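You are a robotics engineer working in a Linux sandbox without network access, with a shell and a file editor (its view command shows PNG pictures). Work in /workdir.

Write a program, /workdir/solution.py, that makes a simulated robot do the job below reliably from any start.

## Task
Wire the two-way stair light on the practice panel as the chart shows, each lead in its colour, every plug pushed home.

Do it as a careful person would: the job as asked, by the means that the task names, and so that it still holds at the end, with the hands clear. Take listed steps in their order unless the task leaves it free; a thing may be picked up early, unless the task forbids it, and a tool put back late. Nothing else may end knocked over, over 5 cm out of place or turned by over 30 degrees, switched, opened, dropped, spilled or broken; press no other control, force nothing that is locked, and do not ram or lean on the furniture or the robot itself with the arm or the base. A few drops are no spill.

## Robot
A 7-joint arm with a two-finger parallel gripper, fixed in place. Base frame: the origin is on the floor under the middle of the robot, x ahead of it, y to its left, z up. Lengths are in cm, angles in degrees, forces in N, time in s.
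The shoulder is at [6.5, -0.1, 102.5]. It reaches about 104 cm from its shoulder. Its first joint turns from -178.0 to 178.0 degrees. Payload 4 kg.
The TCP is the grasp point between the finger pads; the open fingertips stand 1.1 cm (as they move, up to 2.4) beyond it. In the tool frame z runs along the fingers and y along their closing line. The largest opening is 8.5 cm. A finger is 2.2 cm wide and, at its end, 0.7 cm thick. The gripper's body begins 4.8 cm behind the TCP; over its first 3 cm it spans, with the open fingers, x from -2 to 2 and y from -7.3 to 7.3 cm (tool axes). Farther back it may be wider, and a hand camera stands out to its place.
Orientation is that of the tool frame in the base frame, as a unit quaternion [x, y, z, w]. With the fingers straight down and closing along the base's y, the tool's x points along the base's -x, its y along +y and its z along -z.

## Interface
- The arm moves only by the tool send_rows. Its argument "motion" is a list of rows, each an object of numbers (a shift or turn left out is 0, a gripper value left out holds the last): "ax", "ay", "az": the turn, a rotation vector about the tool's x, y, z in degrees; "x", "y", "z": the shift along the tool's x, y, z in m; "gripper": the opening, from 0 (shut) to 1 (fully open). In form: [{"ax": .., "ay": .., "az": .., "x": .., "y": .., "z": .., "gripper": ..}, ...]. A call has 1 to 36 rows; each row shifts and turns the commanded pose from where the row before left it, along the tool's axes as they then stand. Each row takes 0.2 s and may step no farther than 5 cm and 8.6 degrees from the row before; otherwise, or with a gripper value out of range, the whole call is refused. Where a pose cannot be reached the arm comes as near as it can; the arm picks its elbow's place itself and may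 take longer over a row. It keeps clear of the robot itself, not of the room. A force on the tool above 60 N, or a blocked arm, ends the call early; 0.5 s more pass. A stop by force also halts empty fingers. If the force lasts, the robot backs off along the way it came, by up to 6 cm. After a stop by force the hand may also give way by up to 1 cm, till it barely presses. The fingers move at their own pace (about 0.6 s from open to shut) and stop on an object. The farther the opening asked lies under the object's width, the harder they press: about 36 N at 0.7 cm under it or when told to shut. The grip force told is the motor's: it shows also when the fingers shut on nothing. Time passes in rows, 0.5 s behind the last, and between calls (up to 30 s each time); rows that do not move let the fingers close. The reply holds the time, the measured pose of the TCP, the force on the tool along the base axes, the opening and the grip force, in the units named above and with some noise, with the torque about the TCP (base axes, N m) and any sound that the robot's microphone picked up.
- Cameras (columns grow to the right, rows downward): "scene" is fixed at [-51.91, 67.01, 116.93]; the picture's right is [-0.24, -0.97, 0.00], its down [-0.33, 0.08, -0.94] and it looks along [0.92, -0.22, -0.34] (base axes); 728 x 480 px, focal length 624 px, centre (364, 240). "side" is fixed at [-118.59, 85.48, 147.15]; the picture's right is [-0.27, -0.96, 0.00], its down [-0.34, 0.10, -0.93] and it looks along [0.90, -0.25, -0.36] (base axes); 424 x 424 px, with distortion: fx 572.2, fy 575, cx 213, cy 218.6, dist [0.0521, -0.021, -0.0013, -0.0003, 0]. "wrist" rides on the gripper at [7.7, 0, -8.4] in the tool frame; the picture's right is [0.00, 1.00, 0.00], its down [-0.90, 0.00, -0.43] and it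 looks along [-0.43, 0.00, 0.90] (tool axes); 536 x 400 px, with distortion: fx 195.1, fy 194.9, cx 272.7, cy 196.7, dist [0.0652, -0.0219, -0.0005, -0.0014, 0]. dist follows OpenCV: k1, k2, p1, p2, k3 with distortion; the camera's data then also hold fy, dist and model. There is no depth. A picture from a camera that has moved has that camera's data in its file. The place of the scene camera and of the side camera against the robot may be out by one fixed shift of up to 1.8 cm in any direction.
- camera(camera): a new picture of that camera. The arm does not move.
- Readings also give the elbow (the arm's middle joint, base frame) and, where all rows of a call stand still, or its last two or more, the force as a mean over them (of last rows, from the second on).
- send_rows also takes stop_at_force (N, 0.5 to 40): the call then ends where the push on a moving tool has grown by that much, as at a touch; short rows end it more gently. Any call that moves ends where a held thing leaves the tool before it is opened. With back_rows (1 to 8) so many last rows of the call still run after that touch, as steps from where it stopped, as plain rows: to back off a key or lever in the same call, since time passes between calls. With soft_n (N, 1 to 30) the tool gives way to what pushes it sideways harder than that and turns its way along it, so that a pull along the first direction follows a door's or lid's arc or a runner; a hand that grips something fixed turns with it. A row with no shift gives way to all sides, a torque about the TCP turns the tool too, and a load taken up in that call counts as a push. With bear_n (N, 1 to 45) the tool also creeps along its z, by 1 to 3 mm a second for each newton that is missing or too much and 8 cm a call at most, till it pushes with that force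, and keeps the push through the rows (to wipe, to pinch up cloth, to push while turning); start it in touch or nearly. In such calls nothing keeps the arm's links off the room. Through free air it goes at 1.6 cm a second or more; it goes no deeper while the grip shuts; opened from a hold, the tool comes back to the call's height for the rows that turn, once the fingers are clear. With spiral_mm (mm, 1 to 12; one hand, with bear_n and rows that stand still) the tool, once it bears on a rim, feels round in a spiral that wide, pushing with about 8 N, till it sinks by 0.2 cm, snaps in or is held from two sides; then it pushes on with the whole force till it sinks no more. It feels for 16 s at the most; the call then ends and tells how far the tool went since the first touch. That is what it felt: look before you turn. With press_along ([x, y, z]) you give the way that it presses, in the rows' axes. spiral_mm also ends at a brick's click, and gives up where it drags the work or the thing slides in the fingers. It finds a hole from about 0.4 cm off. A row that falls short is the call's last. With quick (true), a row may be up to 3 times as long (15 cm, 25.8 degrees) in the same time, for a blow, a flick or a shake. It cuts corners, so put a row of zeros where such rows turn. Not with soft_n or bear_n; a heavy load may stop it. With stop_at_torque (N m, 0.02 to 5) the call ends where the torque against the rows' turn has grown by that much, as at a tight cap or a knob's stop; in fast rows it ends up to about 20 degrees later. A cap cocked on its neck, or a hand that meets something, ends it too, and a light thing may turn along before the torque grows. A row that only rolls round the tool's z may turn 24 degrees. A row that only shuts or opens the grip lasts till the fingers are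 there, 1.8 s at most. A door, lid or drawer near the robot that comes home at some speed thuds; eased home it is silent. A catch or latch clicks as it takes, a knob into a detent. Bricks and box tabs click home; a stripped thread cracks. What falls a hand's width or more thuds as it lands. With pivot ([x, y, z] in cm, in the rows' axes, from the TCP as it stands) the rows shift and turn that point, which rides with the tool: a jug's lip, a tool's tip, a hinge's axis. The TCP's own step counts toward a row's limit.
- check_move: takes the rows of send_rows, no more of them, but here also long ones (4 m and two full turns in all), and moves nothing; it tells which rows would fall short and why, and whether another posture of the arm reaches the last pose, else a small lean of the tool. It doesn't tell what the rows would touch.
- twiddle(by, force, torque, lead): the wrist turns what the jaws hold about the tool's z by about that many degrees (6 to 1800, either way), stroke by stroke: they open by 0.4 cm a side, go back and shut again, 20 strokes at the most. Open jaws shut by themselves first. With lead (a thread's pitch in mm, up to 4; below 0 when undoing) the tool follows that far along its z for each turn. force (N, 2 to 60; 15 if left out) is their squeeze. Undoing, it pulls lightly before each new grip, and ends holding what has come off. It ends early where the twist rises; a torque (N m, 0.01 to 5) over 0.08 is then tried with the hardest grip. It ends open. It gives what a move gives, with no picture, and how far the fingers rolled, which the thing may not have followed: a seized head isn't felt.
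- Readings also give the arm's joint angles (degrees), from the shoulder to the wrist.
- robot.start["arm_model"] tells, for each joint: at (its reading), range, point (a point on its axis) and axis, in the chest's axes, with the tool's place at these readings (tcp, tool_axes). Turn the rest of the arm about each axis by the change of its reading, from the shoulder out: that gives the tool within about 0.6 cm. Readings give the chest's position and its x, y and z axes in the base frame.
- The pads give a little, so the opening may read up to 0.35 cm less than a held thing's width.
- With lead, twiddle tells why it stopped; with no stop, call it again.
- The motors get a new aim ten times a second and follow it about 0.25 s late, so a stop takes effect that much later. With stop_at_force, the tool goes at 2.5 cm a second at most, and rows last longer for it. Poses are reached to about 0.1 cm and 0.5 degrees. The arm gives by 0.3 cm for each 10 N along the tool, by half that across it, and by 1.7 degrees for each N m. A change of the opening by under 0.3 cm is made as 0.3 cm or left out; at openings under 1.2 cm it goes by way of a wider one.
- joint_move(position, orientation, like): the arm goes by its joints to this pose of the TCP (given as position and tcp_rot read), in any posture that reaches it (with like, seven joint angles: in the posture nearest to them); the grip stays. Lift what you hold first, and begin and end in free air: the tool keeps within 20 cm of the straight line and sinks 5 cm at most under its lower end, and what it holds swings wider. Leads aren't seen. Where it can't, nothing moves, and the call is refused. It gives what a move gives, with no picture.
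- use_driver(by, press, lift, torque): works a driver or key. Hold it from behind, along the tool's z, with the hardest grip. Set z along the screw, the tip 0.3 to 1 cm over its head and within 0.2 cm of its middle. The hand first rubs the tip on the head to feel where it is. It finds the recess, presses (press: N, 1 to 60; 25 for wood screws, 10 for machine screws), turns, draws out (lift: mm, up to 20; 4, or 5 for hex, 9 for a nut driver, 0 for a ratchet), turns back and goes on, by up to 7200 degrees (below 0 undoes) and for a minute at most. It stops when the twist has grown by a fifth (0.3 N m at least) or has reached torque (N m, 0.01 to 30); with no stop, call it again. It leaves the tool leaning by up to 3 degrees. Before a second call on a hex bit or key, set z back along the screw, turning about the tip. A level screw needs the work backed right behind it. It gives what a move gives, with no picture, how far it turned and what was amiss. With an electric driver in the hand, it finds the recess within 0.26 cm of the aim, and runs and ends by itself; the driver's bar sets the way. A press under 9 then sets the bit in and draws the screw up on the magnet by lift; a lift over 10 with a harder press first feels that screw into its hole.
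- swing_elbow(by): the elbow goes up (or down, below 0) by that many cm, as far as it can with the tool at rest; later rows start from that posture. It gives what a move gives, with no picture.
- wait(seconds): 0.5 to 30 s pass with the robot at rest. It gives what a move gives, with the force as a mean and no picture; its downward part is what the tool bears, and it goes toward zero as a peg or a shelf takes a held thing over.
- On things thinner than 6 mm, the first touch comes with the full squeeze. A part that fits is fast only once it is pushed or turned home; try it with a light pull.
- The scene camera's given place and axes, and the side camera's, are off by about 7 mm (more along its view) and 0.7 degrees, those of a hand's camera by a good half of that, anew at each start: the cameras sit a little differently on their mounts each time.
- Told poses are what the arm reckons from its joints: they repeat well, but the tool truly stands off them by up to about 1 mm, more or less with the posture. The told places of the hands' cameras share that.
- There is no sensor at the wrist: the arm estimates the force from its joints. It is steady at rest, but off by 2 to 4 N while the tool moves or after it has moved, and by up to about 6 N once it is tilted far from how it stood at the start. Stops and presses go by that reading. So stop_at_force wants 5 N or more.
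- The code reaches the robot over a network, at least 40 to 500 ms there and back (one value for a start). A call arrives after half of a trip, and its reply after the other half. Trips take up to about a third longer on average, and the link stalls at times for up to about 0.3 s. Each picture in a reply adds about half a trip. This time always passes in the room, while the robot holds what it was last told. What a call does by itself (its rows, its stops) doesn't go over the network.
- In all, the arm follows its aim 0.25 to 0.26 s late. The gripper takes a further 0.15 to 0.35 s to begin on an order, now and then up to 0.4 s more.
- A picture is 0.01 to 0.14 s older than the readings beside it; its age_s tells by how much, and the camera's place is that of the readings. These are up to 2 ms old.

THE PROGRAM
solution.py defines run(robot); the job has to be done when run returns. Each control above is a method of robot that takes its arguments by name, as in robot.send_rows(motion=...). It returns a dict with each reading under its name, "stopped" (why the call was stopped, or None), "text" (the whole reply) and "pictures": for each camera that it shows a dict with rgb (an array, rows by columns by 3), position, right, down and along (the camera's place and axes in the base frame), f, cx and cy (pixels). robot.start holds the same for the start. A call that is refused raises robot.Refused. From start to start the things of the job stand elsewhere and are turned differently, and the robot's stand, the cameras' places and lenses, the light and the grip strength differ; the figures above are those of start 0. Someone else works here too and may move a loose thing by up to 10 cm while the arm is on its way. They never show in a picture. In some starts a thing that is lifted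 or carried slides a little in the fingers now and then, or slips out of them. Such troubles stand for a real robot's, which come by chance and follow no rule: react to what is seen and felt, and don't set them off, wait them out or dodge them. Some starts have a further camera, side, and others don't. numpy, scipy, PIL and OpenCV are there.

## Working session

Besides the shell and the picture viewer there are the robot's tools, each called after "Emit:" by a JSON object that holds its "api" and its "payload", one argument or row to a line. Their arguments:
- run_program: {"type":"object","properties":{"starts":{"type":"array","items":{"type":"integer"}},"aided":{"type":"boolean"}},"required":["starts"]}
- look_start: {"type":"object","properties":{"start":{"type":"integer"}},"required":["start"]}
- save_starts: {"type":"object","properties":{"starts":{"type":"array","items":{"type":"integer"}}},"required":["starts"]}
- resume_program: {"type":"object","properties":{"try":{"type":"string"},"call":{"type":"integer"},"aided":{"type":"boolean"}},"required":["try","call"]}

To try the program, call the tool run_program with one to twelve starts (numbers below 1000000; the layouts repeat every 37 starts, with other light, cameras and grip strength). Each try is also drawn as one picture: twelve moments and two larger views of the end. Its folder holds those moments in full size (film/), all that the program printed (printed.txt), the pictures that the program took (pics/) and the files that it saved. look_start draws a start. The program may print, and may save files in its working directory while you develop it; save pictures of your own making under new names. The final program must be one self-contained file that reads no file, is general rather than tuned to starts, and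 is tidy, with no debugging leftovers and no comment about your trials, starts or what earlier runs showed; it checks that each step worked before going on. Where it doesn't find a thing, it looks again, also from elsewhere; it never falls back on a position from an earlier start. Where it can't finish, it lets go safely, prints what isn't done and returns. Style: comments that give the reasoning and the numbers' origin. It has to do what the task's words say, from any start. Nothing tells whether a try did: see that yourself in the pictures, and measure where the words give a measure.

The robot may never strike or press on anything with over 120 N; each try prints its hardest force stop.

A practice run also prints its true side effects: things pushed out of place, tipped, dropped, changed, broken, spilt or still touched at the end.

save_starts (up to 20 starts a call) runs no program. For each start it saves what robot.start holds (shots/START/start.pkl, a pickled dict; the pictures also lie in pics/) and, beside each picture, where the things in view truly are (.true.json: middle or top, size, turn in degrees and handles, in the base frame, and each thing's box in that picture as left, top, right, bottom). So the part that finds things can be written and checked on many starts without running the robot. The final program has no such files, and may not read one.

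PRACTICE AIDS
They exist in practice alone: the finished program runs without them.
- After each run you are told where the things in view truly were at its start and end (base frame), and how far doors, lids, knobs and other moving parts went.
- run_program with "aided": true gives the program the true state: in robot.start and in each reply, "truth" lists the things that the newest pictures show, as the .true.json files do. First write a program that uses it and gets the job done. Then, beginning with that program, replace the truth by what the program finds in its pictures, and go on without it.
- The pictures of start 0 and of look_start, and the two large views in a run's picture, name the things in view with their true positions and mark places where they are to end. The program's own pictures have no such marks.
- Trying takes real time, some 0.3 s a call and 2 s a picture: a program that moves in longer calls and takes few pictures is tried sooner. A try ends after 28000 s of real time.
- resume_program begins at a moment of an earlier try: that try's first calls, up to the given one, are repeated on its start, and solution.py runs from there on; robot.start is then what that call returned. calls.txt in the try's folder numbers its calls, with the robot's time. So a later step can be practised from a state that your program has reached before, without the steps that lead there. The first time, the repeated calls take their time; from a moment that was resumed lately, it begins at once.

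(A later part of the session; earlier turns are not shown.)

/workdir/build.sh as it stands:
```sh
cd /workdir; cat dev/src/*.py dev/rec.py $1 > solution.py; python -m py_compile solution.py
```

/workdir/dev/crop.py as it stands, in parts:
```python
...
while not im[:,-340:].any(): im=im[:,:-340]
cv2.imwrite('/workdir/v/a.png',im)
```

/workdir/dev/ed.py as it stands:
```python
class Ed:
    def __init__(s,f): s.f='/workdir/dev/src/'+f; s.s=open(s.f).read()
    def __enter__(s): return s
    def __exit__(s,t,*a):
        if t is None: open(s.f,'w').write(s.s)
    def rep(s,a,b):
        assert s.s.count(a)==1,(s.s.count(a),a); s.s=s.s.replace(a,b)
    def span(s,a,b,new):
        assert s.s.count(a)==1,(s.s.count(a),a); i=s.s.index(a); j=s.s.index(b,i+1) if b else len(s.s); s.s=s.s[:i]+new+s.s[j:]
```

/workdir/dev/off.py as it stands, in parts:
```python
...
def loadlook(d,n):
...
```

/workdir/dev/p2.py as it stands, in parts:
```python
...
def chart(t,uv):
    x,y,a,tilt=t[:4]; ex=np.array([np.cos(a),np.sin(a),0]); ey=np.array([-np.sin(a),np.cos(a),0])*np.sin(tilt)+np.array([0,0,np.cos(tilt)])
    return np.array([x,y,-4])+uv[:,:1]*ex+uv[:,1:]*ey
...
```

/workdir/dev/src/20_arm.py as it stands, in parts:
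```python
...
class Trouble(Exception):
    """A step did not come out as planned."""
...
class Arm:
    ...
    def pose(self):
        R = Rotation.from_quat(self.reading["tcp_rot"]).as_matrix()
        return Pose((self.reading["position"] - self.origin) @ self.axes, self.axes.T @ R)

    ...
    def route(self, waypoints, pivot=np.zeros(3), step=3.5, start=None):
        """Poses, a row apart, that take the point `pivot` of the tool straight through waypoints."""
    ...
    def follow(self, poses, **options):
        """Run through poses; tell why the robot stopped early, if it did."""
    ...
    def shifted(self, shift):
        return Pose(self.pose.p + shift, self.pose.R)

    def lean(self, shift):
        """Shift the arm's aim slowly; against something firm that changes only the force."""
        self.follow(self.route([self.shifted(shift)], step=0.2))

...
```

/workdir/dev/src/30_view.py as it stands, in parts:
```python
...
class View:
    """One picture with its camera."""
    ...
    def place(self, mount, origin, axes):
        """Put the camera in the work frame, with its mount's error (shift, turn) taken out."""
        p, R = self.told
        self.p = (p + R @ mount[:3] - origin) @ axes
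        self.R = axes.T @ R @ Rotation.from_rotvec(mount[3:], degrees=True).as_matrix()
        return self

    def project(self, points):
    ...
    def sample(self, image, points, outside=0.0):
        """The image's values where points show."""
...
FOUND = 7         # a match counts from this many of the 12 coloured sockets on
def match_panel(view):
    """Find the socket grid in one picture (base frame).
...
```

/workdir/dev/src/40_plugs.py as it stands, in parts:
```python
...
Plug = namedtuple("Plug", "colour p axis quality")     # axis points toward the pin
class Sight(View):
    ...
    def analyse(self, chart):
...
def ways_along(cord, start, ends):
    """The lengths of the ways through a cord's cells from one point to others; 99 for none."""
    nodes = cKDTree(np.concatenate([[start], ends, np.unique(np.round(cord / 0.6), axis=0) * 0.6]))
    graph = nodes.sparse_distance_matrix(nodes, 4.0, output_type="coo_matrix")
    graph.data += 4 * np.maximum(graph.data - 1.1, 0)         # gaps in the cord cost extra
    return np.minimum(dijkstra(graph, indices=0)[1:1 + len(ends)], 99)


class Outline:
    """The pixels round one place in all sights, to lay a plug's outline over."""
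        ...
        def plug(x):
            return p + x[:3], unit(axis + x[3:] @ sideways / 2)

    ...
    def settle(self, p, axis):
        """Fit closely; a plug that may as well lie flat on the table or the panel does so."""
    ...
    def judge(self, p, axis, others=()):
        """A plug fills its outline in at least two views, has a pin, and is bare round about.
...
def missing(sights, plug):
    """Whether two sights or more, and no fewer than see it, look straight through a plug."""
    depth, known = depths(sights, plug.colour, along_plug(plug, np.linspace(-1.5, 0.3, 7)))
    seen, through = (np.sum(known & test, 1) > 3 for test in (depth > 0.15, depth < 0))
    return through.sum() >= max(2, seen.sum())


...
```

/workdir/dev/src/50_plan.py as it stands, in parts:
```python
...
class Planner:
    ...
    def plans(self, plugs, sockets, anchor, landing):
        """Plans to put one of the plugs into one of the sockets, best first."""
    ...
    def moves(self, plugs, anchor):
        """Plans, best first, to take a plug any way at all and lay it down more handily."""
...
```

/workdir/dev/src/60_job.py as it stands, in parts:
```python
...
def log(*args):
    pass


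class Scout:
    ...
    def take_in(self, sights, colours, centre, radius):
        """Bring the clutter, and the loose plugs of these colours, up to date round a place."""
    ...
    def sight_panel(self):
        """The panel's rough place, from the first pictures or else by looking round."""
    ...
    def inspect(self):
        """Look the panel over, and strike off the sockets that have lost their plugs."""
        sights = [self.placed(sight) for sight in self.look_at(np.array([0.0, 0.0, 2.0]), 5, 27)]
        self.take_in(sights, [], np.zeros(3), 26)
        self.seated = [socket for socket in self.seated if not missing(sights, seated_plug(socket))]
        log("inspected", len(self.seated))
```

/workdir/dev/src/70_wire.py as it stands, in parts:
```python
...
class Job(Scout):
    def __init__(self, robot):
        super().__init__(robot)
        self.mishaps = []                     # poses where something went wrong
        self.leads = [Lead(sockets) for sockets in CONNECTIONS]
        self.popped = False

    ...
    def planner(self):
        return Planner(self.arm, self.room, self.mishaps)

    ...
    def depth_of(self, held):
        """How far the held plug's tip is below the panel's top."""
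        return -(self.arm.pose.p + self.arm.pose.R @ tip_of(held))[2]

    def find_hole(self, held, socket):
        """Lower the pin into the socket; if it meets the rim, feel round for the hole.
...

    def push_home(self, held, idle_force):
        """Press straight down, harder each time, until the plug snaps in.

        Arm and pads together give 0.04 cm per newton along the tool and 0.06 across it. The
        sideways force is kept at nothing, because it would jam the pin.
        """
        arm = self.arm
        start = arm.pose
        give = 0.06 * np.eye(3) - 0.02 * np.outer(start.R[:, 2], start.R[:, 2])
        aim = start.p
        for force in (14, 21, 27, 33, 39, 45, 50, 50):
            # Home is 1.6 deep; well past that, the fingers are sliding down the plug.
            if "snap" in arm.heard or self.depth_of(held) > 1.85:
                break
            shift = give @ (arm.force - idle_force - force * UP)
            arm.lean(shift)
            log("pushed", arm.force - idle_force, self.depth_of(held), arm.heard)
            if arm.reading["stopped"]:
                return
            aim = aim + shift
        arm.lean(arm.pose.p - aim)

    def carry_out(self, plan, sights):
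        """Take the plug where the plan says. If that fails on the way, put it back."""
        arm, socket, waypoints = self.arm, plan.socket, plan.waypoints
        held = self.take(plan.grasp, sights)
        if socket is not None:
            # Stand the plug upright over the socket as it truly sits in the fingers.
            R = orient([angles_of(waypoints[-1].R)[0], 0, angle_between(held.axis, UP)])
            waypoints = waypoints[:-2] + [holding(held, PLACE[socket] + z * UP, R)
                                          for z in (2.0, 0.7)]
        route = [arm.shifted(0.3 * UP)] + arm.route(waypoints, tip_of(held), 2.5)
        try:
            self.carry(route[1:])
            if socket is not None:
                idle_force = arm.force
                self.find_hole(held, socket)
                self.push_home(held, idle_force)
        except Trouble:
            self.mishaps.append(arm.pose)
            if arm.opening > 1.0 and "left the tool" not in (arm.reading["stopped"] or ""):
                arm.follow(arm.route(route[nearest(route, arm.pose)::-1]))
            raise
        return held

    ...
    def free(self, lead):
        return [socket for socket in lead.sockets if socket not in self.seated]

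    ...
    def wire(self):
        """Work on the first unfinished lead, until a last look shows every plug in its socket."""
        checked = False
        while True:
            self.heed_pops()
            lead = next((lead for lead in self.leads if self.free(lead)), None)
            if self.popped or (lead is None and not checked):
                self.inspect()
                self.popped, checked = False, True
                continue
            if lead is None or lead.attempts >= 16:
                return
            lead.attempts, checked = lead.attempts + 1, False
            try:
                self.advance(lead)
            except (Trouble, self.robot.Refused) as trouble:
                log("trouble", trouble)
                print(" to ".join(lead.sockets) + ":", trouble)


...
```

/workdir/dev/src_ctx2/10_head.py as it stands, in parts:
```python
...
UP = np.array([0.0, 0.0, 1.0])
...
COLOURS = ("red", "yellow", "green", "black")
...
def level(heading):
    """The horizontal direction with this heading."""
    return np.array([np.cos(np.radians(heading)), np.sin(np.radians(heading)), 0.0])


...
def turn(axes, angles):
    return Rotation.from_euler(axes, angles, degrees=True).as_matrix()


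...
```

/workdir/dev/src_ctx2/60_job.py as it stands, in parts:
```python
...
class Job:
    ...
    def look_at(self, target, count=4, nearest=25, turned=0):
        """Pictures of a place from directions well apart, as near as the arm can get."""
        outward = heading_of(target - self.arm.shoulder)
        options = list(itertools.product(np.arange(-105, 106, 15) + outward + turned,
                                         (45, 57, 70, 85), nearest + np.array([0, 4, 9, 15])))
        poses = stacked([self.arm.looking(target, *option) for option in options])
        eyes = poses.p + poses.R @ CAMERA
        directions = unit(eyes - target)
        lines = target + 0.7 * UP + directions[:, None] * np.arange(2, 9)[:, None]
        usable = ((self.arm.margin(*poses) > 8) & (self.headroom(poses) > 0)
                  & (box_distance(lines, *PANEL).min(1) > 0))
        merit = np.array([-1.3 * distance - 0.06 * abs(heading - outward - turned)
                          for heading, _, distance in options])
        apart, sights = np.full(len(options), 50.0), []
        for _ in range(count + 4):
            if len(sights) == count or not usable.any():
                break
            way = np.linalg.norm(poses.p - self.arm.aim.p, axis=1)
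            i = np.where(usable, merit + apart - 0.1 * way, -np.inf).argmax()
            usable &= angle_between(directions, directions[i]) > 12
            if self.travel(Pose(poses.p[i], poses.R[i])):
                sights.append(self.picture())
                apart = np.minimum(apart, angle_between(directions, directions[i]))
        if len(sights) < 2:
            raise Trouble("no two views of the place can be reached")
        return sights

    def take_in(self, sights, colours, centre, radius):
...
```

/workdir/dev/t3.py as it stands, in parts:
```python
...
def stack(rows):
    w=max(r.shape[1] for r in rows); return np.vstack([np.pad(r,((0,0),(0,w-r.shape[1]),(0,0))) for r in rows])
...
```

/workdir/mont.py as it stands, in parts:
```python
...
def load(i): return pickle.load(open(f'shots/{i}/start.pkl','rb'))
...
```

```bash
cd /workdir; ls shots/5 shots/5/pics; cat dev/off.py | head -50; python - <<'E'
import json,glob
f=glob.glob('/workdir/shots/5/pics/*scene*.true.json')[0]
print(open(f).read()[:900])
E
```

```text
shots/5:
pics
start.pkl

shots/5/pics:
000_scene.json
000_scene.png
000_scene.true.json
000_side.json
000_side.png
000_side.true.json
000_wrist.json
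000_wrist.png
000_wrist.true.json
# offline helpers
import glob, pickle, json, sys, time
for f in sorted(glob.glob('/workdir/dev/src/*.py')): exec(compile(open(f).read(),f,'exec'))
np.set_printoptions(precision=2, suppress=True, linewidth=200)
def mkview(d):
    v=View.__new__(View); v.__dict__.update(d); v.told=Pose(*v.told); return v
def survey(s):
    vs,mount,o,h=pickle.load(open(f'/workdir/runs/008_start{s}/views.pkl','rb'))
    return [mkview(d).place(mount,o,turn('Z',h)) for d in vs],o,h
def truth(s,o,h):
    out={}
    for f in glob.glob(f'/workdir/shots/{s}/pics/*.true.json'):
        d=json.load(open(f)); d=d if isinstance(d,list) else d.get('things',d)
        for t in d:
            if 'plug' in t['name']: out[tuple(t['centre'])]=(t['name'].split()[0],(np.array(t['centre'])-o)@turn('Z',h),level(t['yaw']-90-h))
    return list(out.values())
def records(d):
    f=open(f'/workdir/runs/{d}/rec.pkl','rb'); out=[]
    while True:
        try: out.append(pickle.load(f))
        except EOFError: return out
def loadlook(d,n):
    L=pickle.load(open(f'/workdir/runs/{d}/look{n:03d}.pkl','rb'))
    class Rb: pass
    rb=Rb(); rb.start=L['reading']; job=Job(rb); job.arm.set_frame(L['origin'],heading_of(L['axes'][:,0])); job.chart=Pose(*L['chart']); job.seated=list(L['seated']); job.clutter=L['clutter']; job.mount=L['mount']
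    job.loose={c:[Plug(*p) for p in l] for c,l in L['loose'].items()}
    vs=[]
    for d in L['views']:
        v=Sight.__new__(Sight); v.__dict__.update(d); v.rgb=cv2.imdecode(d['rgb'],1); v.told=Pose(*v.told); vs.append(v.analyse(job.chart))
    return job,vs,L
def frame(s):
    st=pickle.load(open(f'/workdir/shots/{s}/start.pkl','rb')); m=match_panel(View(st['pictures']['wrist'])); o=m.origin.copy(); o[2]=78; return o,turn('Z',round(m.heading/45)*45),st
{"time_s": 0.0, "things": [{"name": "red patch lead", "centre": [25.0, 62.1, 74.3], "corners": [[18.7, 61.9, 74.6], [20.1, 58.1, 74.6], [30.0, 62.5, 74.2], [29.1, 65.3, 74.2]], "top_z": 74.7, "box": [202, 347, 252, 392]}, {"name": "red patch plug", "centre": [16.2, 60.9, 74.6], "size": [1.3, 1.3, 5.6], "yaw": -69.0, "tilt": 90, "foot_top_z": [74.0, 75.3], "box": [216, 391, 232, 420]}, {"name": "red patch plug", "centre": [17.7, 57.2, 74.6], "size": [1.3, 1.3, 5.6], "yaw": -69.0, "tilt": 90, "foot_top_z": [74.0, 75.3], "box": [248, 383, 265, 411]}, {"name": "red patch lead", "centre": [22.9, 82.1, 74.3], "corners": [[23.9, 87.1, 74.2], [18.2, 77.8, 74.6], [21.7, 75.8, 74.6], [26.4, 85.6, 74.2]], "top_z": 74.7, "box": [26, 367, 110, 401]}, {"name": "red patch plug", "centre": [17.0, 75.5, 74.6], "size": [1.3, 1.3, 5.6], "yaw": -29.0, "tilt": 90, "foot_top_z": [74.0, 75.3], "box": [83, 397,
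```

```bash
cd /workdir/dev; cat > charts.py <<'E'
exec(open('off.py').read())
tiles=[]
for s in range(27):
    st=pickle.load(open(f'/workdir/shots/{s}/start.pkl','rb'))
    class Rb: pass
    rb=Rb(); rb.start=st; job=Job(rb)
    try: b=job.sight_panel()
    except Exception as e: print(s,'x',e); continue
    best=None
    for n,p in st['pictures'].items():
        v=View(p); m=match_panel(v); m=m if m.score>=FOUND else b
        v.place(np.zeros(6),m.origin,turn('Z',m.heading))
        u,w=np.meshgrid(np.linspace(-21,21,300),np.linspace(22,2,143))
        pts=job.chart.p+np.stack([u,w,0*u],-1)@job.chart.R.T
        uv=v.project(pts); H,W=v.rgb.shape[:2]
        ins=((uv[...,0]>0)&(uv[...,0]<W)&(uv[...,1]>0)&(uv[...,1]<H)).mean()
        area=abs(cv2.contourArea(uv[[0,0,-1,-1],[0,-1,-1,0]].astype(np.float32)))*ins**4
        if best is None or area>best[0]: best=(area,v.sample(v.rgb,pts))
    t=best[1].copy(); cv2.putText(t,str(s),(2,14),0,0.5,(0,0,255),1); tiles.append(t)
while len(tiles)%5: tiles.append(tiles[0]*0)
im=np.vstack([np.hstack(tiles[i:i+5]) for i in range(0,len(tiles),5)])
cv2.imwrite('/workdir/v/a.png',im[...,::-1])
E
python charts.py
```

```text
(no output)
```

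View /workdir/v/a.png

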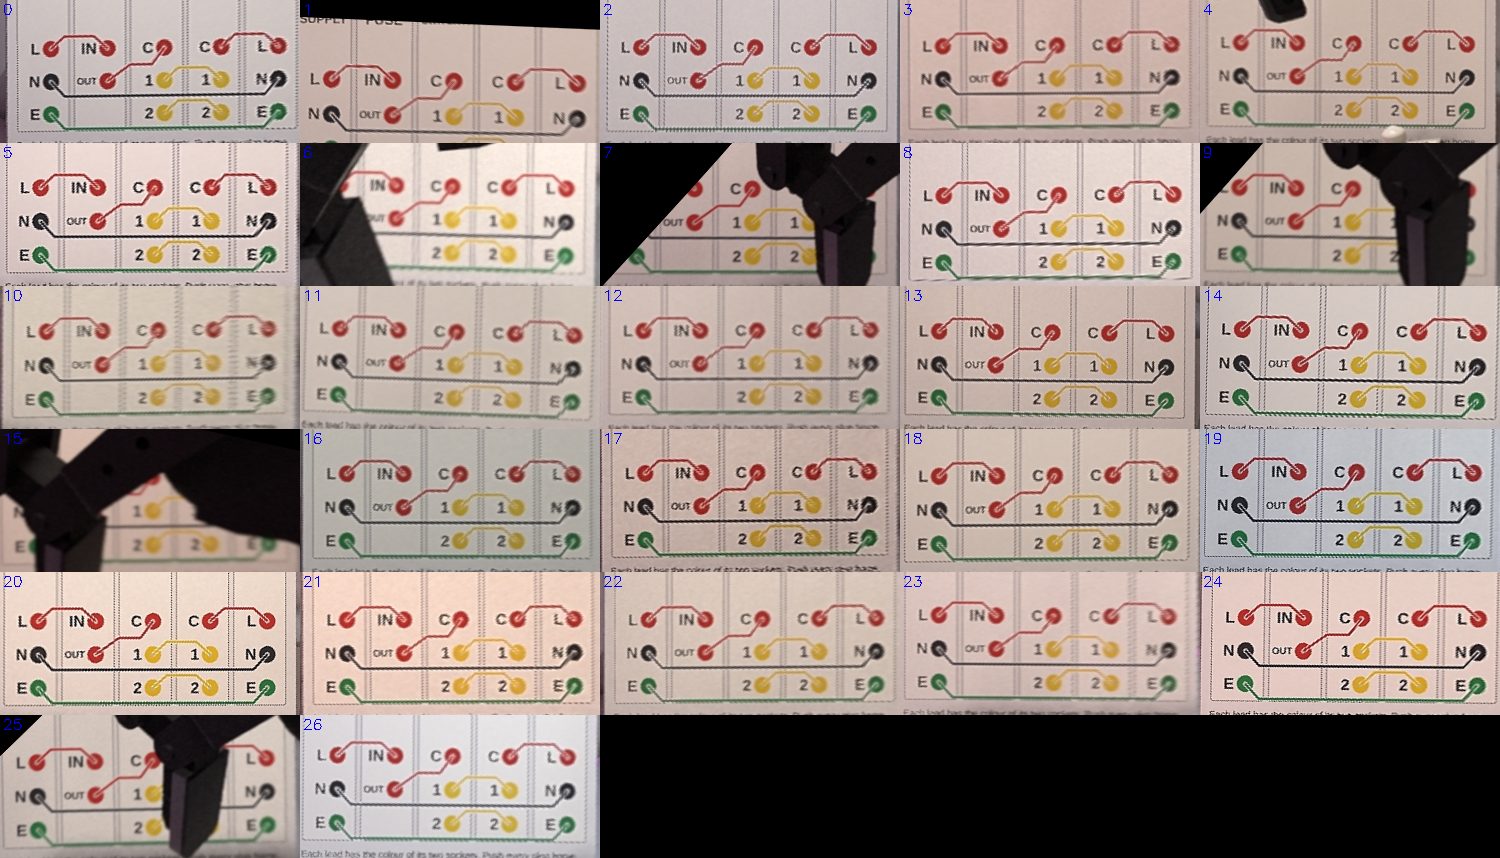

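```bash
cd /workdir/dev; python - <<'E'
from ed import Ed
with Ed('70_wire.py') as e:
    e.span('    def push_home(self, held, idle_force):','    def carry_out(', '''    def push_home(self, held, idle_force):
        """Press straight down, harder each time, until the plug snaps in; tell if it went freely.

        Arm and pads together give 0.04 cm per newton along the tool and 0.06 across it. The
        sideways force is kept at nothing, because it would jam the pin.
        """
        arm = self.arm
        start = arm.pose
        give = 0.06 * np.eye(3) - 0.02 * np.outer(start.R[:, 2], start.R[:, 2])
        aim, freely = start.p, True
        for force in (14, 21, 27, 33, 39, 45, 50, 50):
            # The snap comes just short of home, so 21 N are given in any case. Home is 1.6 deep;
            # well past that, the fingers are sliding down the plug.
            depth = self.depth_of(held)
            if ("snap" in arm.heard and force > 21) or depth > 1.85:
                break
            shift = give @ (arm.force - idle_force - force * UP)
            arm.lean(shift)
            log("pushed", arm.force - idle_force, self.depth_of(held), arm.heard)
            if arm.reading["stopped"]:
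                return True
            # Under a hard push a plug jumps the last 0.45; onto a cord it only creeps.
            aim, freely = aim + shift, force < 39 or self.depth_of(held) - depth > 0.3
        arm.lean(arm.pose.p - aim)
        return freely

    def insert(self, held, socket):
        """Put the plug into the socket; draw it out again, twice at most, if it is hindered."""
        arm, idle_force = self.arm, self.arm.force
        self.find_hole(held, socket)
        if self.push_home(held, idle_force) or self.hindered.count(socket) >= 2:
            return
        self.hindered.append(socket)
        arm.follow(arm.route([arm.shifted(4 * UP)], step=0.5))
        if "pop" in arm.heard or "snap" not in arm.heard:
            arm.heard = ""
            raise Trouble("something is caught under the plug")

''')
    e.rep('''                idle_force = arm.force
                self.find_hole(held, socket)
                self.push_home(held, idle_force)
''','''                self.insert(held, socket)
''')
    e.rep('''        self.leads = [Lead''','''        self.hindered = []                    # sockets where a plug had to be drawn out again
        self.leads = [Lead''')
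    e.rep('''            lead = next((lead for lead in self.leads if self.free(lead)), None)
''','''            lead = next((lead for lead in self.leads
                         if self.free(lead) and lead.attempts < 16), None)
''')
    e.rep("if lead is None or lead.attempts >= 16:","if lead is None:")
with Ed('60_job.py') as e:
    e.rep('''        self.take_in(sights, [], np.zeros(3), 26)
''','''        if len(sights) < 2:
            raise Trouble("the panel cannot be looked over")
        self.take_in(sights, [], np.zeros(3), 26)
''')
E
cat > edge.py <<'E'
exec(open('off.py').read())
import os
n=sorted(int(f[4:7]) for f in os.listdir('/workdir/runs/012_start0') if f.startswith('look'))
job,vs,L=loadlook('012_start0',n[3])
# blank pictures
for v in vs:
    v.rgb=np.full_like(v.rgb,120); v.analyse(job.chart)
print(job.take_in(vs,COLOURS,L['centre'],26), job.clutter.shape, {c:v.shape for c,v in job.cords.items()})
job.clutter=np.zeros((0,5))
print(job.take_in(vs,COLOURS,L['centre'],26), job.clutter.shape)
p=Plug('red',np.array([0,-12,-3.33]),level(90),1.0)
print(next(job.planner.plans([p],['fuse IN'],None,-12)).grasp.cost, next(job.planner.moves([p],None)).grasp.cost)
print(ways_along(job.cords['red'],p.p,[p.p+1]))
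o=Outline(vs,'red',np.array([50,-12,30.])); print(o.settle(p.p,p.axis), o.judge(p.p,p.axis))
print(missing(vs,p))
E
python edge.py; sh ../build.sh
```

```text
[] (951, 5) {'red': (0, 3), 'yellow': (0, 3), 'green': (0, 3), 'black': (0, 3)}
[] (0, 5)Traceback (most recent call last):
  File "/workdir/dev/edge.py", line 12, in <module>
    print(next(job.planner.plans([p],['fuse IN'],None,-12)).grasp.cost, next(job.planner.moves([p],None)).grasp.cost)
          ~~~~^^^^^^^^^^^^^^^^^^^^^^^^^^^^^^^^^^^^^^^^^^^^^
StopIteration
```

```bash
cd /workdir/dev; sed -i 's/^print(next(job.planner.plans.*/print(len(list(job.planner.plans([p],["fuse IN"],None,-12))), len(list(job.planner.moves([p],None))))/; s/np.array(\[0,-12,-3.33\]),level(90)/np.array([-25,-12,-3.33]),level(90)/' edge.py; python edge.py
```

```text
[] (951, 5) {'red': (0, 3), 'yellow': (0, 3), 'green': (0, 3), 'black': (0, 3)}
[] (0, 5)
8 120
[4.26]
(array([-25.  , -12.  ,  -3.33]), array([0., 1., 0.])) Plug(colour='red', p=array([-25.  , -12.  ,  -3.33]), axis=array([0., 1., 0.]), quality=0.0)
False
```

Emit:
{"api": "run_program", "payload": {
  "starts": [4,5,7,8,10,11,12,13,15,16]
}}

```text
start 4: the program ran to its end; ended at 2838 s after 1174 calls; force stops 0; side effects: none; picture: runs/013_start4/film.png
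truly, at the start (base frame, cm): red patch lead middle [18.5, 55.0, 74.3]; red patch plug middle [10.6, 51.3, 74.6], turned -52.0 degrees; red patch plug middle [13.1, 48.1, 74.6], turned -52.0 degrees; red patch lead middle [18.3, 69.9, 74.3]; red patch plug middle [14.5, 62.0, 74.6], turned -13.0 degrees; red patch plug middle [18.4, 61.1, 74.6], turned -13.0 degrees; red patch lead middle [74.9, 16.8, 74.3]; red patch plug middle [70.2, 9.4, 74.6], turned -20.0 degrees; red patch plug middle [73.9, 8.1, 74.6], turned -20.0 degrees; yellow patch lead middle [23.4, 38.2, 74.3]; yellow patch plug middle [26.7, 32.0, 74.6], turned 46.0 degrees; yellow patch plug middle [29.5, 34.8, 74.6], turned 46.0 degrees; yellow patch lead middle [48.0, 8.4, 74.3]; yellow patch plug middle [47.8, 16.7, 74.6], turned -165.0 degrees; yellow patch plug middle [44.0, 15.7, 74.6], turned -165.0 degrees; black patch lead middle [28.7, 50.1, 74.3]
truly, at the end (base frame, cm): red patch lead middle [44.3, 44.6, 86.9]; red patch plug middle [45.8, 41.4, 79.2], turned -74.0 degrees; red patch plug middle [40.6, 46.7, 79.2], turned -69.0 degrees; red patch lead middle [47.4, 38.9, 86.5]; red patch plug middle [51.1, 36.2, 79.2], turned -25.0 degrees; red patch plug middle [42.9, 38.5, 79.2], turned -9.0 degrees; red patch lead middle [49.0, 28.8, 79.8]; red patch plug middle [48.8, 20.6, 75.2], turned 33.0 degrees; red patch plug middle [56.3, 31.0, 79.2], turned 18.0 degrees; yellow patch lead middle [50.0, 31.7, 83.7]; yellow patch plug middle [53.3, 28.0, 79.2], turned -14.0 degrees; yellow patch plug middle [48.1, 33.2, 79.2], turned -41.0 degrees; yellow patch lead middle [49.1, 28.8, 86.1]; yellow patch plug middle [50.3, 25.0, 79.3], turned -90.0 degrees; yellow patch plug middle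 [45.1, 30.3, 79.2], turned -58.0 degrees; black patch lead middle [44.6, 33.4, 82.6]
switch B C to lamp L: something is caught under the plug
switch A 2 to switch B 2: the fingers did not close on the plug alone
switch A 2 to switch B 2: the fingers did not close on the plug alone
switch A 2 to switch B 2: the fingers did not close on the plug alone
switch A 2 to switch B 2: the plug did not snap home
switch A 2 to switch B 2: the plug did not snap home
Not wired: lamp L

start 5: the program ran to its end; ended at 1384 s after 659 calls; force stops 0; side effects: none; picture: runs/013_start5/film.png
truly, at the start (base frame, cm): red patch lead middle [25.0, 62.1, 74.3]; red patch plug middle [16.2, 60.9, 74.6], turned -69.0 degrees; red patch plug middle [17.7, 57.2, 74.6], turned -69.0 degrees; red patch lead middle [22.9, 82.1, 74.3]; red patch plug middle [17.0, 75.5, 74.6], turned -29.0 degrees; red patch plug middle [20.5, 73.6, 74.6], turned -29.0 degrees; red patch lead middle [73.9, 21.2, 74.3]; red patch plug middle [66.5, 16.4, 74.6], turned -44.0 degrees; red patch plug middle [69.4, 13.6, 74.6], turned -44.0 degrees; yellow patch lead middle [24.9, 43.7, 74.3]; yellow patch plug middle [28.6, 36.2, 74.6], turned 40.0 degrees; yellow patch plug middle [31.6, 38.8, 74.6], turned 40.0 degrees; yellow patch lead middle [51.2, 15.2, 74.3]; yellow patch plug middle [48.2, 22.9, 74.6], turned -145.0 degrees; yellow patch plug middle [44.9, 20.7, 74.6], turned -145.0 degrees; black patch lead middle [35.2, 64.8, 74.3]
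truly, at the end (base frame, cm): red patch lead middle [45.0, 53.3, 86.6]; red patch plug middle [40.6, 53.7, 79.2], turned -32.0 degrees; red patch plug middle [45.8, 48.5, 79.2], turned -55.0 degrees; red patch lead middle [47.6, 46.4, 86.8]; red patch plug middle [51.1, 43.3, 79.2], turned -133.0 degrees; red patch plug middle [42.9, 45.5, 79.2], turned -73.0 degrees; red patch lead middle [60.0, 37.2, 87.1]; red patch plug middle [56.3, 38.0, 79.2], turned -47.0 degrees; red patch plug middle [61.5, 32.8, 79.2], turned -15.0 degrees; yellow patch lead middle [48.8, 35.8, 86.3]; yellow patch plug middle [50.3, 32.1, 79.3], turned -75.0 degrees; yellow patch plug middle [45.1, 37.3, 79.2], turned -76.0 degrees; yellow patch lead middle [52.0, 37.1, 86.2]; yellow patch plug middle [48.1, 40.3, 79.2], turned -157.0 degrees; yellow patch plug middle [53.3, 35.1, 79.2], turned -94.0 degrees; black patch lead middle [48.4, 40.5, 87.3]
switch A 2 to switch B 2: something is caught under the plug
switch A 2 to switch B 2: the plug did not snap home
switch A 2 to switch B 2: the plug did not snap home
All 14 plugs are home.

start 7: the program ran to its end; ended at 1547 s after 762 calls; force stops 0; side effects: none; picture: runs/013_start7/film.png
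truly, at the start (base frame, cm): red patch lead middle [5.6, 59.1, 74.3]; red patch plug middle [-0.3, 52.5, 74.6], turned -29.0 degrees; red patch plug middle [3.2, 50.6, 74.6], turned -29.0 degrees; red patch lead middle [17.1, 71.1, 74.3]; red patch plug middle [8.3, 71.8, 74.6], turned -81.0 degrees; red patch plug middle [8.9, 67.8, 74.6], turned -81.0 degrees; red patch lead middle [75.3, 17.5, 74.3]; red patch plug middle [66.5, 17.9, 74.6], turned -79.0 degrees; red patch plug middle [67.2, 14.0, 74.6], turned -79.0 degrees; yellow patch lead middle [19.0, 36.0, 74.3]; yellow patch plug middle [22.3, 28.4, 74.6], turned 37.0 degrees; yellow patch plug middle [25.5, 30.8, 74.6], turned 37.0 degrees; yellow patch lead middle [35.3, 17.8, 74.3]; yellow patch plug middle [30.9, 24.9, 74.6], turned -134.0 degrees; yellow patch plug middle [28.2, 22.0, 74.6], turned -134.0 degrees; black patch lead middle [22.0, 64.6, 74.3]
truly, at the end (base frame, cm): red patch lead middle [33.8, 47.7, 87.0]; red patch plug middle [35.2, 45.0, 79.3], turned -75.0 degrees; red patch plug middle [30.0, 50.2, 79.2], turned -68.0 degrees; red patch lead middle [35.9, 39.0, 87.2]; red patch plug middle [40.5, 39.7, 79.2], turned 168.0 degrees; red patch plug middle [32.3, 42.0, 79.2], turned 152.0 degrees; red patch lead middle [48.9, 33.3, 87.4]; red patch plug middle [50.9, 29.3, 79.2], turned -13.0 degrees; red patch plug middle [45.7, 34.5, 79.3], turned 80.0 degrees; yellow patch lead middle [39.8, 33.6, 83.9]; yellow patch plug middle [34.5, 33.8, 79.2], turned -31.0 degrees; yellow patch plug middle [39.7, 28.6, 79.2], turned 40.0 degrees; yellow patch lead middle [41.3, 35.0, 86.1]; yellow patch plug middle [37.5, 36.8, 79.2], turned -168.0 degrees; yellow patch plug middle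 [42.7, 31.5, 79.2], turned -106.0 degrees; black patch lead middle [38.6, 37.8, 86.6]
switch A C to fuse OUT: the plug did not arrive: it fell short
switch A 1 to switch B 1: something is caught under the plug
All 14 plugs are home.

start 8: the program ran to its end; ended at 1328 s after 619 calls; force stops 0; side effects: none; picture: runs/013_start8/film.png
truly, at the start (base frame, cm): red patch lead middle [29.7, 51.5, 74.3]; red patch plug middle [22.9, 45.9, 74.6], turned -38.0 degrees; red patch plug middle [26.1, 43.4, 74.6], turned -38.0 degrees; red patch lead middle [27.1, 59.3, 74.3]; red patch plug middle [20.2, 53.8, 74.6], turned -39.0 degrees; red patch plug middle [23.3, 51.3, 74.6], turned -39.0 degrees; red patch lead middle [89.9, 15.5, 74.3]; red patch plug middle [86.6, 7.3, 74.6], turned -9.0 degrees; red patch plug middle [90.6, 6.7, 74.6], turned -9.0 degrees; yellow patch lead middle [37.7, 28.3, 74.3]; yellow patch plug middle [41.7, 21.0, 74.6], turned 43.0 degrees; yellow patch plug middle [44.6, 23.7, 74.6], turned 43.0 degrees; yellow patch lead middle [59.2, 6.7, 74.3]; yellow patch plug middle [57.8, 14.9, 74.6], turned -156.0 degrees; yellow patch plug middle [54.1, 13.3, 74.6], turned -156.0 degrees; black patch lead middle [45.3, 59.2, 74.3]
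truly, at the end (base frame, cm): red patch lead middle [54.6, 42.2, 87.2]; red patch plug middle [51.2, 43.1, 79.2], turned 28.0 degrees; red patch plug middle [56.4, 37.9, 79.2], turned -34.0 degrees; red patch lead middle [70.5, 26.7, 86.2]; red patch plug middle [72.1, 22.2, 79.2], turned -48.0 degrees; red patch plug middle [66.9, 27.4, 79.2], turned -45.0 degrees; red patch lead middle [89.9, 15.5, 74.3]; red patch plug middle [86.6, 7.3, 74.6], turned -9.0 degrees; red patch plug middle [90.6, 6.7, 74.6], turned -9.0 degrees; yellow patch lead middle [62.1, 28.2, 86.3]; yellow patch plug middle [63.9, 24.5, 79.2], turned -33.0 degrees; yellow patch plug middle [58.7, 29.7, 79.2], turned -14.0 degrees; yellow patch lead middle [59.9, 25.8, 86.5]; yellow patch plug middle [55.7, 26.7, 79.2], turned -37.0 degrees; yellow patch plug middle [61.0, 21.5, 79.2], turned -44.0 degrees; black patch lead middle [55.7, 30.0, 83.1]
switch A C to fuse OUT: there is no way to take the plug
switch A C to fuse OUT: there is no way to take the plug
switch A C to fuse OUT: there is no way to take the plug
switch A C to fuse OUT: there is no way to take the plug
switch A C to fuse OUT: there is no way to take the plug
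switch A C to fuse OUT: there is no way to take the plug
switch A C to fuse OUT: there is no way to take the plug
switch A C to fuse OUT: there is no way to take the plug
switch A C to fuse OUT: there is no way to take the plug
switch A C to fuse OUT: there is no way to take the plug
switch A C to fuse OUT: there is no way to take the plug
switch A C to fuse OUT: there is no way to take the plug
switch A C to fuse OUT: there is no way to take the plug
switch A C to fuse OUT: there is no way to take the plug
switch A C to fuse OUT: there is no way to take the plug
switch A C to fuse OUT: there is no way to take the plug
Not wired: switch A C, fuse OUT

start 10: the program ran to its end; ended at 1405 s after 625 calls; force stops 0; side effects: none; picture: runs/013_start10/film.png
truly, at the start (base frame, cm): red patch lead middle [28.9, 76.5, 74.3]; red patch plug middle [24.3, 68.9, 74.6], turned -18.0 degrees; red patch plug middle [28.1, 67.7, 74.6], turned -18.0 degrees; red patch lead middle [25.1, 68.6, 75.1]; red patch plug middle [17.2, 65.0, 74.6], turned -53.0 degrees; red patch plug middle [19.6, 61.8, 74.6], turned -53.0 degrees; red patch lead middle [83.2, 21.2, 74.3]; red patch plug middle [74.4, 21.7, 74.6], turned -81.0 degrees; red patch plug middle [75.0, 17.8, 74.6], turned -81.0 degrees; yellow patch lead middle [32.4, 49.1, 74.3]; yellow patch plug middle [33.8, 41.1, 74.6], turned 19.0 degrees; yellow patch plug middle [37.6, 42.4, 74.6], turned 19.0 degrees; yellow patch lead middle [44.8, 26.7, 74.3]; yellow patch plug middle [42.9, 34.8, 74.6], turned -153.0 degrees; yellow patch plug middle [39.3, 33.0, 74.6], turned -153.0 degrees; black patch lead middle [38.6, 66.3, 74.3]
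truly, at the end (base frame, cm): red patch lead middle [51.1, 49.5, 86.5]; red patch plug middle [54.6, 46.8, 79.2], turned -87.0 degrees; red patch plug middle [46.4, 49.1, 79.2], turned -15.0 degrees; red patch lead middle [48.0, 56.5, 87.0]; red patch plug middle [44.2, 57.3, 79.2], turned -46.0 degrees; red patch plug middle [49.4, 52.0, 79.2], turned -46.0 degrees; red patch lead middle [63.8, 41.1, 86.9]; red patch plug middle [59.8, 41.6, 79.2], turned -26.0 degrees; red patch plug middle [65.1, 36.3, 79.2], turned -14.0 degrees; yellow patch lead middle [55.9, 42.9, 86.3]; yellow patch plug middle [51.6, 43.8, 79.2], turned -71.0 degrees; yellow patch plug middle [56.9, 38.6, 79.2], turned -89.0 degrees; yellow patch lead middle [53.5, 40.3, 85.9]; yellow patch plug middle [48.7, 40.9, 79.2], turned -86.0 degrees; yellow patch plug middle [53.9, 35.7, 79.2], turned -35.0 degrees; black patch lead middle [49.0, 44.8, 83.7]
switch A 1 to switch B 1: something is caught under the plug
All 14 plugs are home.

start 11: the program ran to its end; ended at 1336 s after 662 calls; force stops 0; side effects: none; picture: runs/013_start11/film.png
truly, at the start (base frame, cm): red patch lead middle [22.5, 74.9, 74.3]; red patch plug middle [17.1, 67.9, 74.6], turned -24.0 degrees; red patch plug middle [20.8, 66.3, 74.6], turned -24.0 degrees; red patch lead middle [10.6, 69.8, 74.3]; red patch plug middle [1.9, 69.0, 74.6], turned -72.0 degrees; red patch plug middle [3.1, 65.2, 74.6], turned -72.0 degrees; red patch lead middle [73.8, 18.5, 74.3]; red patch plug middle [65.1, 19.4, 74.6], turned -82.0 degrees; red patch plug middle [65.6, 15.4, 74.6], turned -82.0 degrees; yellow patch lead middle [17.7, 44.9, 74.3]; yellow patch plug middle [19.9, 37.1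, 74.6], turned 28.0 degrees; yellow patch plug middle [23.4, 39.1, 74.6], turned 28.0 degrees; yellow patch lead middle [39.0, 22.6, 74.3]; yellow patch plug middle [36.5, 30.6, 74.6], turned -148.0 degrees; yellow patch plug middle [33.1, 28.4, 74.6], turned -148.0 degrees; black patch lead middle [18.6, 58.4, 74.3]
truly, at the end (base frame, cm): red patch lead middle [38.0, 52.2, 87.1]; red patch plug middle [33.5, 53.7, 79.3], turned -83.0 degrees; red patch plug middle [38.8, 48.5, 79.2], turned -52.0 degrees; red patch lead middle [38.4, 45.9, 83.4]; red patch plug middle [44.0, 43.3, 79.2], turned -89.0 degrees; red patch plug middle [35.8, 45.5, 79.2], turned -75.0 degrees; red patch lead middle [52.8, 37.1, 87.2]; red patch plug middle [49.2, 38.0, 79.2], turned -69.0 degrees; red patch plug middle [54.5, 32.8, 79.2], turned -12.0 degrees; yellow patch lead middle [43.6, 38.6, 86.5]; yellow patch plug middle [46.2, 35.1, 79.2], turned 5.0 degrees; yellow patch plug middle [41.0, 40.3, 79.2], turned 5.0 degrees; yellow patch lead middle [42.6, 36.6, 84.8]; yellow patch plug middle [43.3, 32.1, 79.2], turned -79.0 degrees; yellow patch plug middle [38.1, 37.3, 79.2], turned -94.0 degrees; black patch lead middle [38.1, 41.3, 83.0]
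switch A 2 to switch B 2: the fingers did not close on the plug alone
switch A 2 to switch B 2: the fingers did not close on the plug alone
switch A 2 to switch B 2: the fingers did not close on the plug alone
All 14 plugs are home.

start 12: the program ran to its end; ended at 1325 s after 581 calls; force stops 0; side effects: none; picture: runs/013_start12/film.png
truly, at the start (base frame, cm): red patch lead middle [26.9, 71.3, 74.3]; red patch plug middle [18.5, 68.5, 74.6], turned -58.0 degrees; red patch plug middle [20.6, 65.1, 74.6], turned -58.0 degrees; red patch lead middle [12.8, 64.6, 74.3]; red patch plug middle [4.2, 62.9, 74.6], turned -66.0 degrees; red patch plug middle [5.8, 59.3, 74.6], turned -66.0 degrees; red patch lead middle [79.7, 25.6, 74.3]; red patch plug middle [72.8, 20.2, 74.6], turned -39.0 degrees; red patch plug middle [75.9, 17.7, 74.6], turned -39.0 degrees; yellow patch lead middle [23.9, 44.3, 74.3]; yellow patch plug middle [28.3, 37.3, 74.6], turned 47.0 degrees; yellow patch plug middle [31.1, 40.2, 74.6], turned 47.0 degrees; yellow patch lead middle [44.7, 17.7, 74.3]; yellow patch plug middle [43.5, 25.9, 74.6], turned -157.0 degrees; yellow patch plug middle [39.8, 24.4, 74.6], turned -157.0 degrees; black patch lead middle [24.2, 62.8, 74.3]
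truly, at the end (base frame, cm): red patch lead middle [41.4, 55.9, 86.4]; red patch plug middle [42.3, 52.1, 79.2], turned -52.0 degrees; red patch plug middle [37.1, 57.3, 79.2], turned -47.0 degrees; red patch lead middle [44.6, 49.6, 87.1]; red patch plug middle [39.3, 49.1, 79.2], turned -65.0 degrees; red patch plug middle [47.5, 46.8, 79.3], turned -45.0 degrees; red patch lead middle [57.8, 41.2, 86.1]; red patch plug middle [52.8, 41.6, 79.2], turned -25.0 degrees; red patch plug middle [58.0, 36.4, 79.2], turned -40.0 degrees; yellow patch lead middle [45.0, 39.5, 86.2]; yellow patch plug middle [46.8, 35.7, 79.2], turned -49.0 degrees; yellow patch plug middle [41.6, 40.9, 79.2], turned 2.0 degrees; yellow patch lead middle [48.0, 42.0, 86.4]; yellow patch plug middle [49.8, 38.6, 79.2], turned -84.0 degrees; yellow patch plug middle [44.6, 43.8, 79.2], turned -67.0 degrees; black patch lead middle [41.4, 43.9, 82.7]
All 14 plugs are home.

start 13: the program ran to its end; ended at 1408 s after 686 calls; force stops 0; side effects: none; picture: runs/013_start13/film.png
truly, at the start (base frame, cm): red patch lead middle [26.4, 67.4, 74.3]; red patch plug middle [17.6, 66.7, 74.6], turned -72.0 degrees; red patch plug middle [18.8, 62.9, 74.6], turned -72.0 degrees; red patch lead middle [12.4, 64.0, 74.3]; red patch plug middle [6.3, 57.8, 74.6], turned -34.0 degrees; red patch plug middle [9.6, 55.6, 74.6], turned -34.0 degrees; red patch lead middle [79.6, 20.4, 74.3]; red patch plug middle [70.8, 21.1, 74.6], turned -81.0 degrees; red patch plug middle [71.4, 17.1, 74.6], turned -81.0 degrees; yellow patch lead middle [19.7, 38.1, 74.3]; yellow patch plug middle [25.2, 31.9, 74.6], turned 55.0 degrees; yellow patch plug middle [27.5, 35.2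, 74.6], turned 55.0 degrees; yellow patch lead middle [40.8, 24.9, 74.3]; yellow patch plug middle [34.9, 30.7, 74.6], turned -121.0 degrees; yellow patch plug middle [32.9, 27.3, 74.6], turned -121.0 degrees; black patch lead middle [20.7, 61.6, 74.7]
truly, at the end (base frame, cm): red patch lead middle [40.5, 47.6, 85.7]; red patch plug middle [44.0, 43.3, 79.2], turned -114.0 degrees; red patch plug middle [35.8, 45.5, 79.2], turned -85.0 degrees; red patch lead middle [38.1, 53.5, 86.4]; red patch plug middle [33.5, 53.8, 79.2], turned -42.0 degrees; red patch plug middle [38.8, 48.5, 79.2], turned -65.0 degrees; red patch lead middle [52.4, 36.8, 87.3]; red patch plug middle [54.4, 32.8, 79.2], turned -14.0 degrees; red patch plug middle [49.2, 38.1, 79.2], turned 66.0 degrees; yellow patch lead middle [44.2, 38.5, 86.5]; yellow patch plug middle [46.3, 35.1, 79.2], turned 2.0 degrees; yellow patch plug middle [41.0, 40.3, 79.2], turned 4.0 degrees; yellow patch lead middle [42.2, 36.6, 85.6]; yellow patch plug middle [43.3, 32.1, 79.2], turned -80.0 degrees; yellow patch plug middle [38.1, 37.3, 79.2], turned -96.0 degrees; black patch lead middle [37.7, 40.7, 82.9]
switch A C to fuse OUT: the plug did not snap home
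switch A C to fuse OUT: something is caught under the plug
switch A C to fuse OUT: something is caught under the plug
switch A C to fuse OUT: the plug did not snap home
All 14 plugs are home.

start 15: the program ran to its end; ended at 1133 s after 611 calls; force stops 0; side effects: none; picture: runs/013_start15/film.png
truly, at the start (base frame, cm): red patch lead middle [23.3, 65.4, 74.3]; red patch plug middle [15.7, 61.0, 74.6], turned -47.0 degrees; red patch plug middle [18.4, 58.1, 74.6], turned -47.0 degrees; red patch lead middle [24.0, 79.2, 74.3]; red patch plug middle [15.2, 78.4, 74.6], turned -72.0 degrees; red patch plug middle [16.4, 74.6, 74.6], turned -72.0 degrees; red patch lead middle [78.6, 19.9, 74.3]; red patch plug middle [69.9, 18.0, 74.6], turned -65.0 degrees; red patch plug middle [71.7, 14.4, 74.6], turned -65.0 degrees; yellow patch lead middle [24.8, 38.0, 74.3]; yellow patch plug middle [28.0, 30.3, 74.6], turned 37.0 degrees; yellow patch plug middle [31.2, 32.8, 74.6], turned 37.0 degrees; yellow patch lead middle [51.7, 13.5, 74.3]; yellow patch plug middle [46.6, 20.0, 74.6], turned -128.0 degrees; yellow patch plug middle [44.1, 16.9, 74.6], turned -128.0 degrees; black patch lead middle [21.6, 54.1, 74.3]
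truly, at the end (base frame, cm): red patch lead middle [39.0, 47.1, 87.1]; red patch plug middle [37.1, 50.2, 79.2], turned 81.0 degrees; red patch plug middle [42.3, 45.0, 79.2], turned 151.0 degrees; red patch lead middle [44.3, 41.9, 87.2]; red patch plug middle [47.5, 39.8, 79.2], turned -114.0 degrees; red patch plug middle [39.3, 42.0, 79.2], turned -84.0 degrees; red patch lead middle [56.1, 33.4, 87.4]; red patch plug middle [52.7, 34.5, 79.2], turned -25.0 degrees; red patch plug middle [58.0, 29.3, 79.2], turned -14.0 degrees; yellow patch lead middle [45.5, 34.0, 85.7]; yellow patch plug middle [41.6, 33.8, 79.3], turned 5.0 degrees; yellow patch plug middle [46.8, 28.6, 79.2], turned 5.0 degrees; yellow patch lead middle [48.2, 34.0, 86.1]; yellow patch plug middle [44.6, 36.8, 79.2], turned -107.0 degrees; yellow patch plug middle [49.8, 31.6, 79.2], turned -93.0 degrees; black patch lead middle [40.9, 37.2, 82.7]
fuse IN to supply L: the plug did not arrive: it fell short
All 14 plugs are home.

start 16: the program ran to its end; ended at 1570 s after 714 calls; force stops 0; side effects: none; picture: runs/013_start16/film.png
truly, at the start (base frame, cm): red patch lead middle [27.8, 56.0, 74.4]; red patch plug middle [21.1, 50.2, 74.7], turned -38.0 degrees; red patch plug middle [24.3, 48.0, 74.6], turned -37.0 degrees; red patch lead middle [19.6, 54.1, 74.3]; red patch plug middle [10.9, 54.9, 74.6], turned -82.0 degrees; red patch plug middle [11.4, 50.9, 74.6], turned -80.0 degrees; red patch lead middle [74.0, 6.5, 74.6]; red patch plug middle [68.8, -0.6, 74.7], turned -26.0 degrees; red patch plug middle [71.7, -1.8, 74.7], turned -28.0 degrees; yellow patch lead middle [32.2, 28.0, 74.3]; yellow patch plug middle [36.5, 20.8, 74.6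], turned 45.0 degrees; yellow patch plug middle [39.3, 23.6, 74.6], turned 45.0 degrees; yellow patch lead middle [59.7, 8.4, 74.3]; yellow patch plug middle [53.0, 13.3, 74.6], turned -112.0 degrees; yellow patch plug middle [51.5, 9.6, 74.6], turned -112.0 degrees; black patch lead middle [34.3, 47.9, 74.3]
truly, at the end (base frame, cm): red patch lead middle [47.5, 42.1, 87.3]; red patch plug middle [44.1, 43.1, 79.2], turned -12.0 degrees; red patch plug middle [49.4, 37.9, 79.2], turned -15.0 degrees; red patch lead middle [51.2, 33.9, 87.3]; red patch plug middle [54.6, 32.7, 79.2], turned -121.0 degrees; red patch plug middle [46.4, 34.9, 79.2], turned -96.0 degrees; red patch lead middle [65.3, 27.4, 85.1]; red patch plug middle [59.8, 27.4, 79.2], turned -47.0 degrees; red patch plug middle [65.1, 22.2, 79.2], turned -1.0 degrees; yellow patch lead middle [52.3, 25.4, 86.2]; yellow patch plug middle [53.9, 21.5, 79.2], turned -67.0 degrees; yellow patch plug middle [48.7, 26.7, 79.2], turned -6.0 degrees; yellow patch lead middle [53.0, 25.2, 85.1]; yellow patch plug middle [51.6, 29.7, 79.2], turned -158.0 degrees; yellow patch plug middle [56.8, 24.5, 79.2], turned -179.0 degrees; black patch lead middle [48.2, 29.8, 82.9]
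switch B C to lamp L: the plug did not snap home
switch B C to lamp L: the plug did not snap home
switch A 1 to switch B 1: the plug did not snap home
switch A 1 to switch B 1: the plug did not snap home
supply N to lamp N: the plug did not snap home
lamp E to supply E: the plug did not snap home
All 14 plugs are home.
```

```bash
cd /workdir; cat > push.sh <<'E'
for r in runs/$1*; do echo $r; awk '/^@.* plan /{n=$1} /lowered/{printf "\n %s L%s ", $1, $4} /spiral/{printf "S "} /pushed/{gsub(/[\[\]]/," "); printf "(%.0f %.2f%s) ", $6,$7, ($0~/snap/?"*":"")} /^@.* trouble/{printf "TROUBLE %s %s %s", $4,$6,$7}' $r/out.txt | awk -v all=$2 'all || /TROUBLE/ || !/\*/ || gsub(/\(/,"(")>5'; done | cut -c1-190
E
sh push.sh 013
```

```text
runs/013_start10

 @337 L0.58 S (10 1.12) (16 1.21) (22 1.41) (24 1.74) (34 1.84) (42 1.88) TROUBLE something caught under
runs/013_start11

 @293 L0.51 S (12 1.07) (20 1.15) (24 1.20) (33 1.21) (38 1.22) (35 1.67*) 
 @356 L0.69 S (12 1.31) (18 1.62*) TROUBLE the did notTROUBLE the did notTROUBLE the did not
 @483 L0.63 S (15 1.17) (21 1.17) (29 1.18) (33 1.17) (40 1.18) (31 1.78*) 
runs/013_start12

runs/013_start13

 @220 L0.57 S (14 1.03) (20 1.05) (25 1.06) (30 1.31) (34 1.48) (40 1.85) TROUBLE the did not
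 @251 L0.68 S (14 0.91) (18 1.02) (24 1.21) (30 1.28) (34 1.56) (41 1.74) (47 1.76) (46 1.75) TROUBLE something caught under
 @287 L0.86 (8 1.26) (13 1.71) (26 1.77) (31 1.81) (37 1.83) (44 1.87) TROUBLE something caught under
 @319 L0.61 S (12 1.57) (19 1.60) (26 1.69) (28 1.96) TROUBLE the did not
runs/013_start15
TROUBLE the did not
runs/013_start16

 @123 L-0.16 S 
 @126 L-0.01 S 
 @129 L0.04 S (13 0.45) (19 0.46) (26 0.43) (30 0.49) (32 0.90) (29 1.96) TROUBLE the did not
 @160 L0.84 (3 1.55) (12 1.92) TROUBLE the did not
 @326 L-0.04 S 
 @329 L0.26 S 
 @332 L0.33 S (12 0.71) (21 0.72) (25 0.85) (30 0.96) (33 1.19) (28 2.16) TROUBLE the did not
 @369 L1.01 (8 1.30) (18 1.43) (25 1.43) (22 2.14) TROUBLE the did not
 @562 L0.43 S (11 0.92) (18 1.02) (21 1.41) (23 1.96) TROUBLE the did not
 @653 L0.80 (7 1.28) (16 1.50) (17 1.95) TROUBLE the did not
runs/013_start4

 @128 L0.51 S (12 0.99) (20 0.99) (25 0.99) (27 1.31) (34 1.71) (42 1.73) (48 1.77) (49 1.77) TROUBLE something caught under
 @810 L0.83 (5 1.22) (11 1.79*) TROUBLE the did notTROUBLE the did notTROUBLE the did not
 @908 L0.09 S 
 @911 L0.30 S 
 @914 L0.32 S (14 0.67) (20 0.66) (26 0.71) (29 0.96) (28 1.53) (36 2.16) TROUBLE the did not
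 @946 L0.91 (8 1.26) (19 1.33) (26 1.34) (31 1.35) (36 1.39) (35 2.02) TROUBLE the did not
runs/013_start5

 @98 L0.53 S (11 1.01) (19 1.02) (25 1.02) (29 1.03) (37 1.05) (35 1.60*) 
 @242 L-0.18 S 
 @342 L0.16 S (14 1.04) (20 1.04) (26 1.04) (32 1.04) (37 1.05) (32 1.78*) 
 @375 L0.10 S (12 0.66) (21 0.72) (26 0.74) (30 0.77) (25 1.74) (42 1.79) (46 1.83) (47 1.85) TROUBLE something caught under
 @423 L0.24 S (15 0.63) (20 0.63) (27 0.65) (32 0.66) (39 0.65) (46 0.61) (35 1.38) (40 2.04) TROUBLE the did not
 @457 L0.93 (4 1.54) (12 1.95) TROUBLE the did not
runs/013_start7

 @240 L0.70 S (15 1.05) (15 1.43*) TROUBLE the did not
 @467 L-0.31 S 
 @470 L0.24 S (12 0.60) (23 0.60) (26 0.59) (32 0.59) (29 1.20) (34 1.80) (47 1.80) (46 1.80) TROUBLE something caught under
 @729 L-0.62 S 
 @732 L0.35 S (15 0.49) (15 0.49) (28 0.57) (27 0.60) (20 1.69) (22 1.69) (40 2.11*) 
runs/013_start8

 @152 L0.66 S (13 1.30) (12 1.71*) TROUBLE there no wayTROUBLE there no wayTROUBLE there no wayTROUBLE there no wayTROUBLE there no wayTROUBLE there no wayTROUBLE there no wayTROUBLE there n
```

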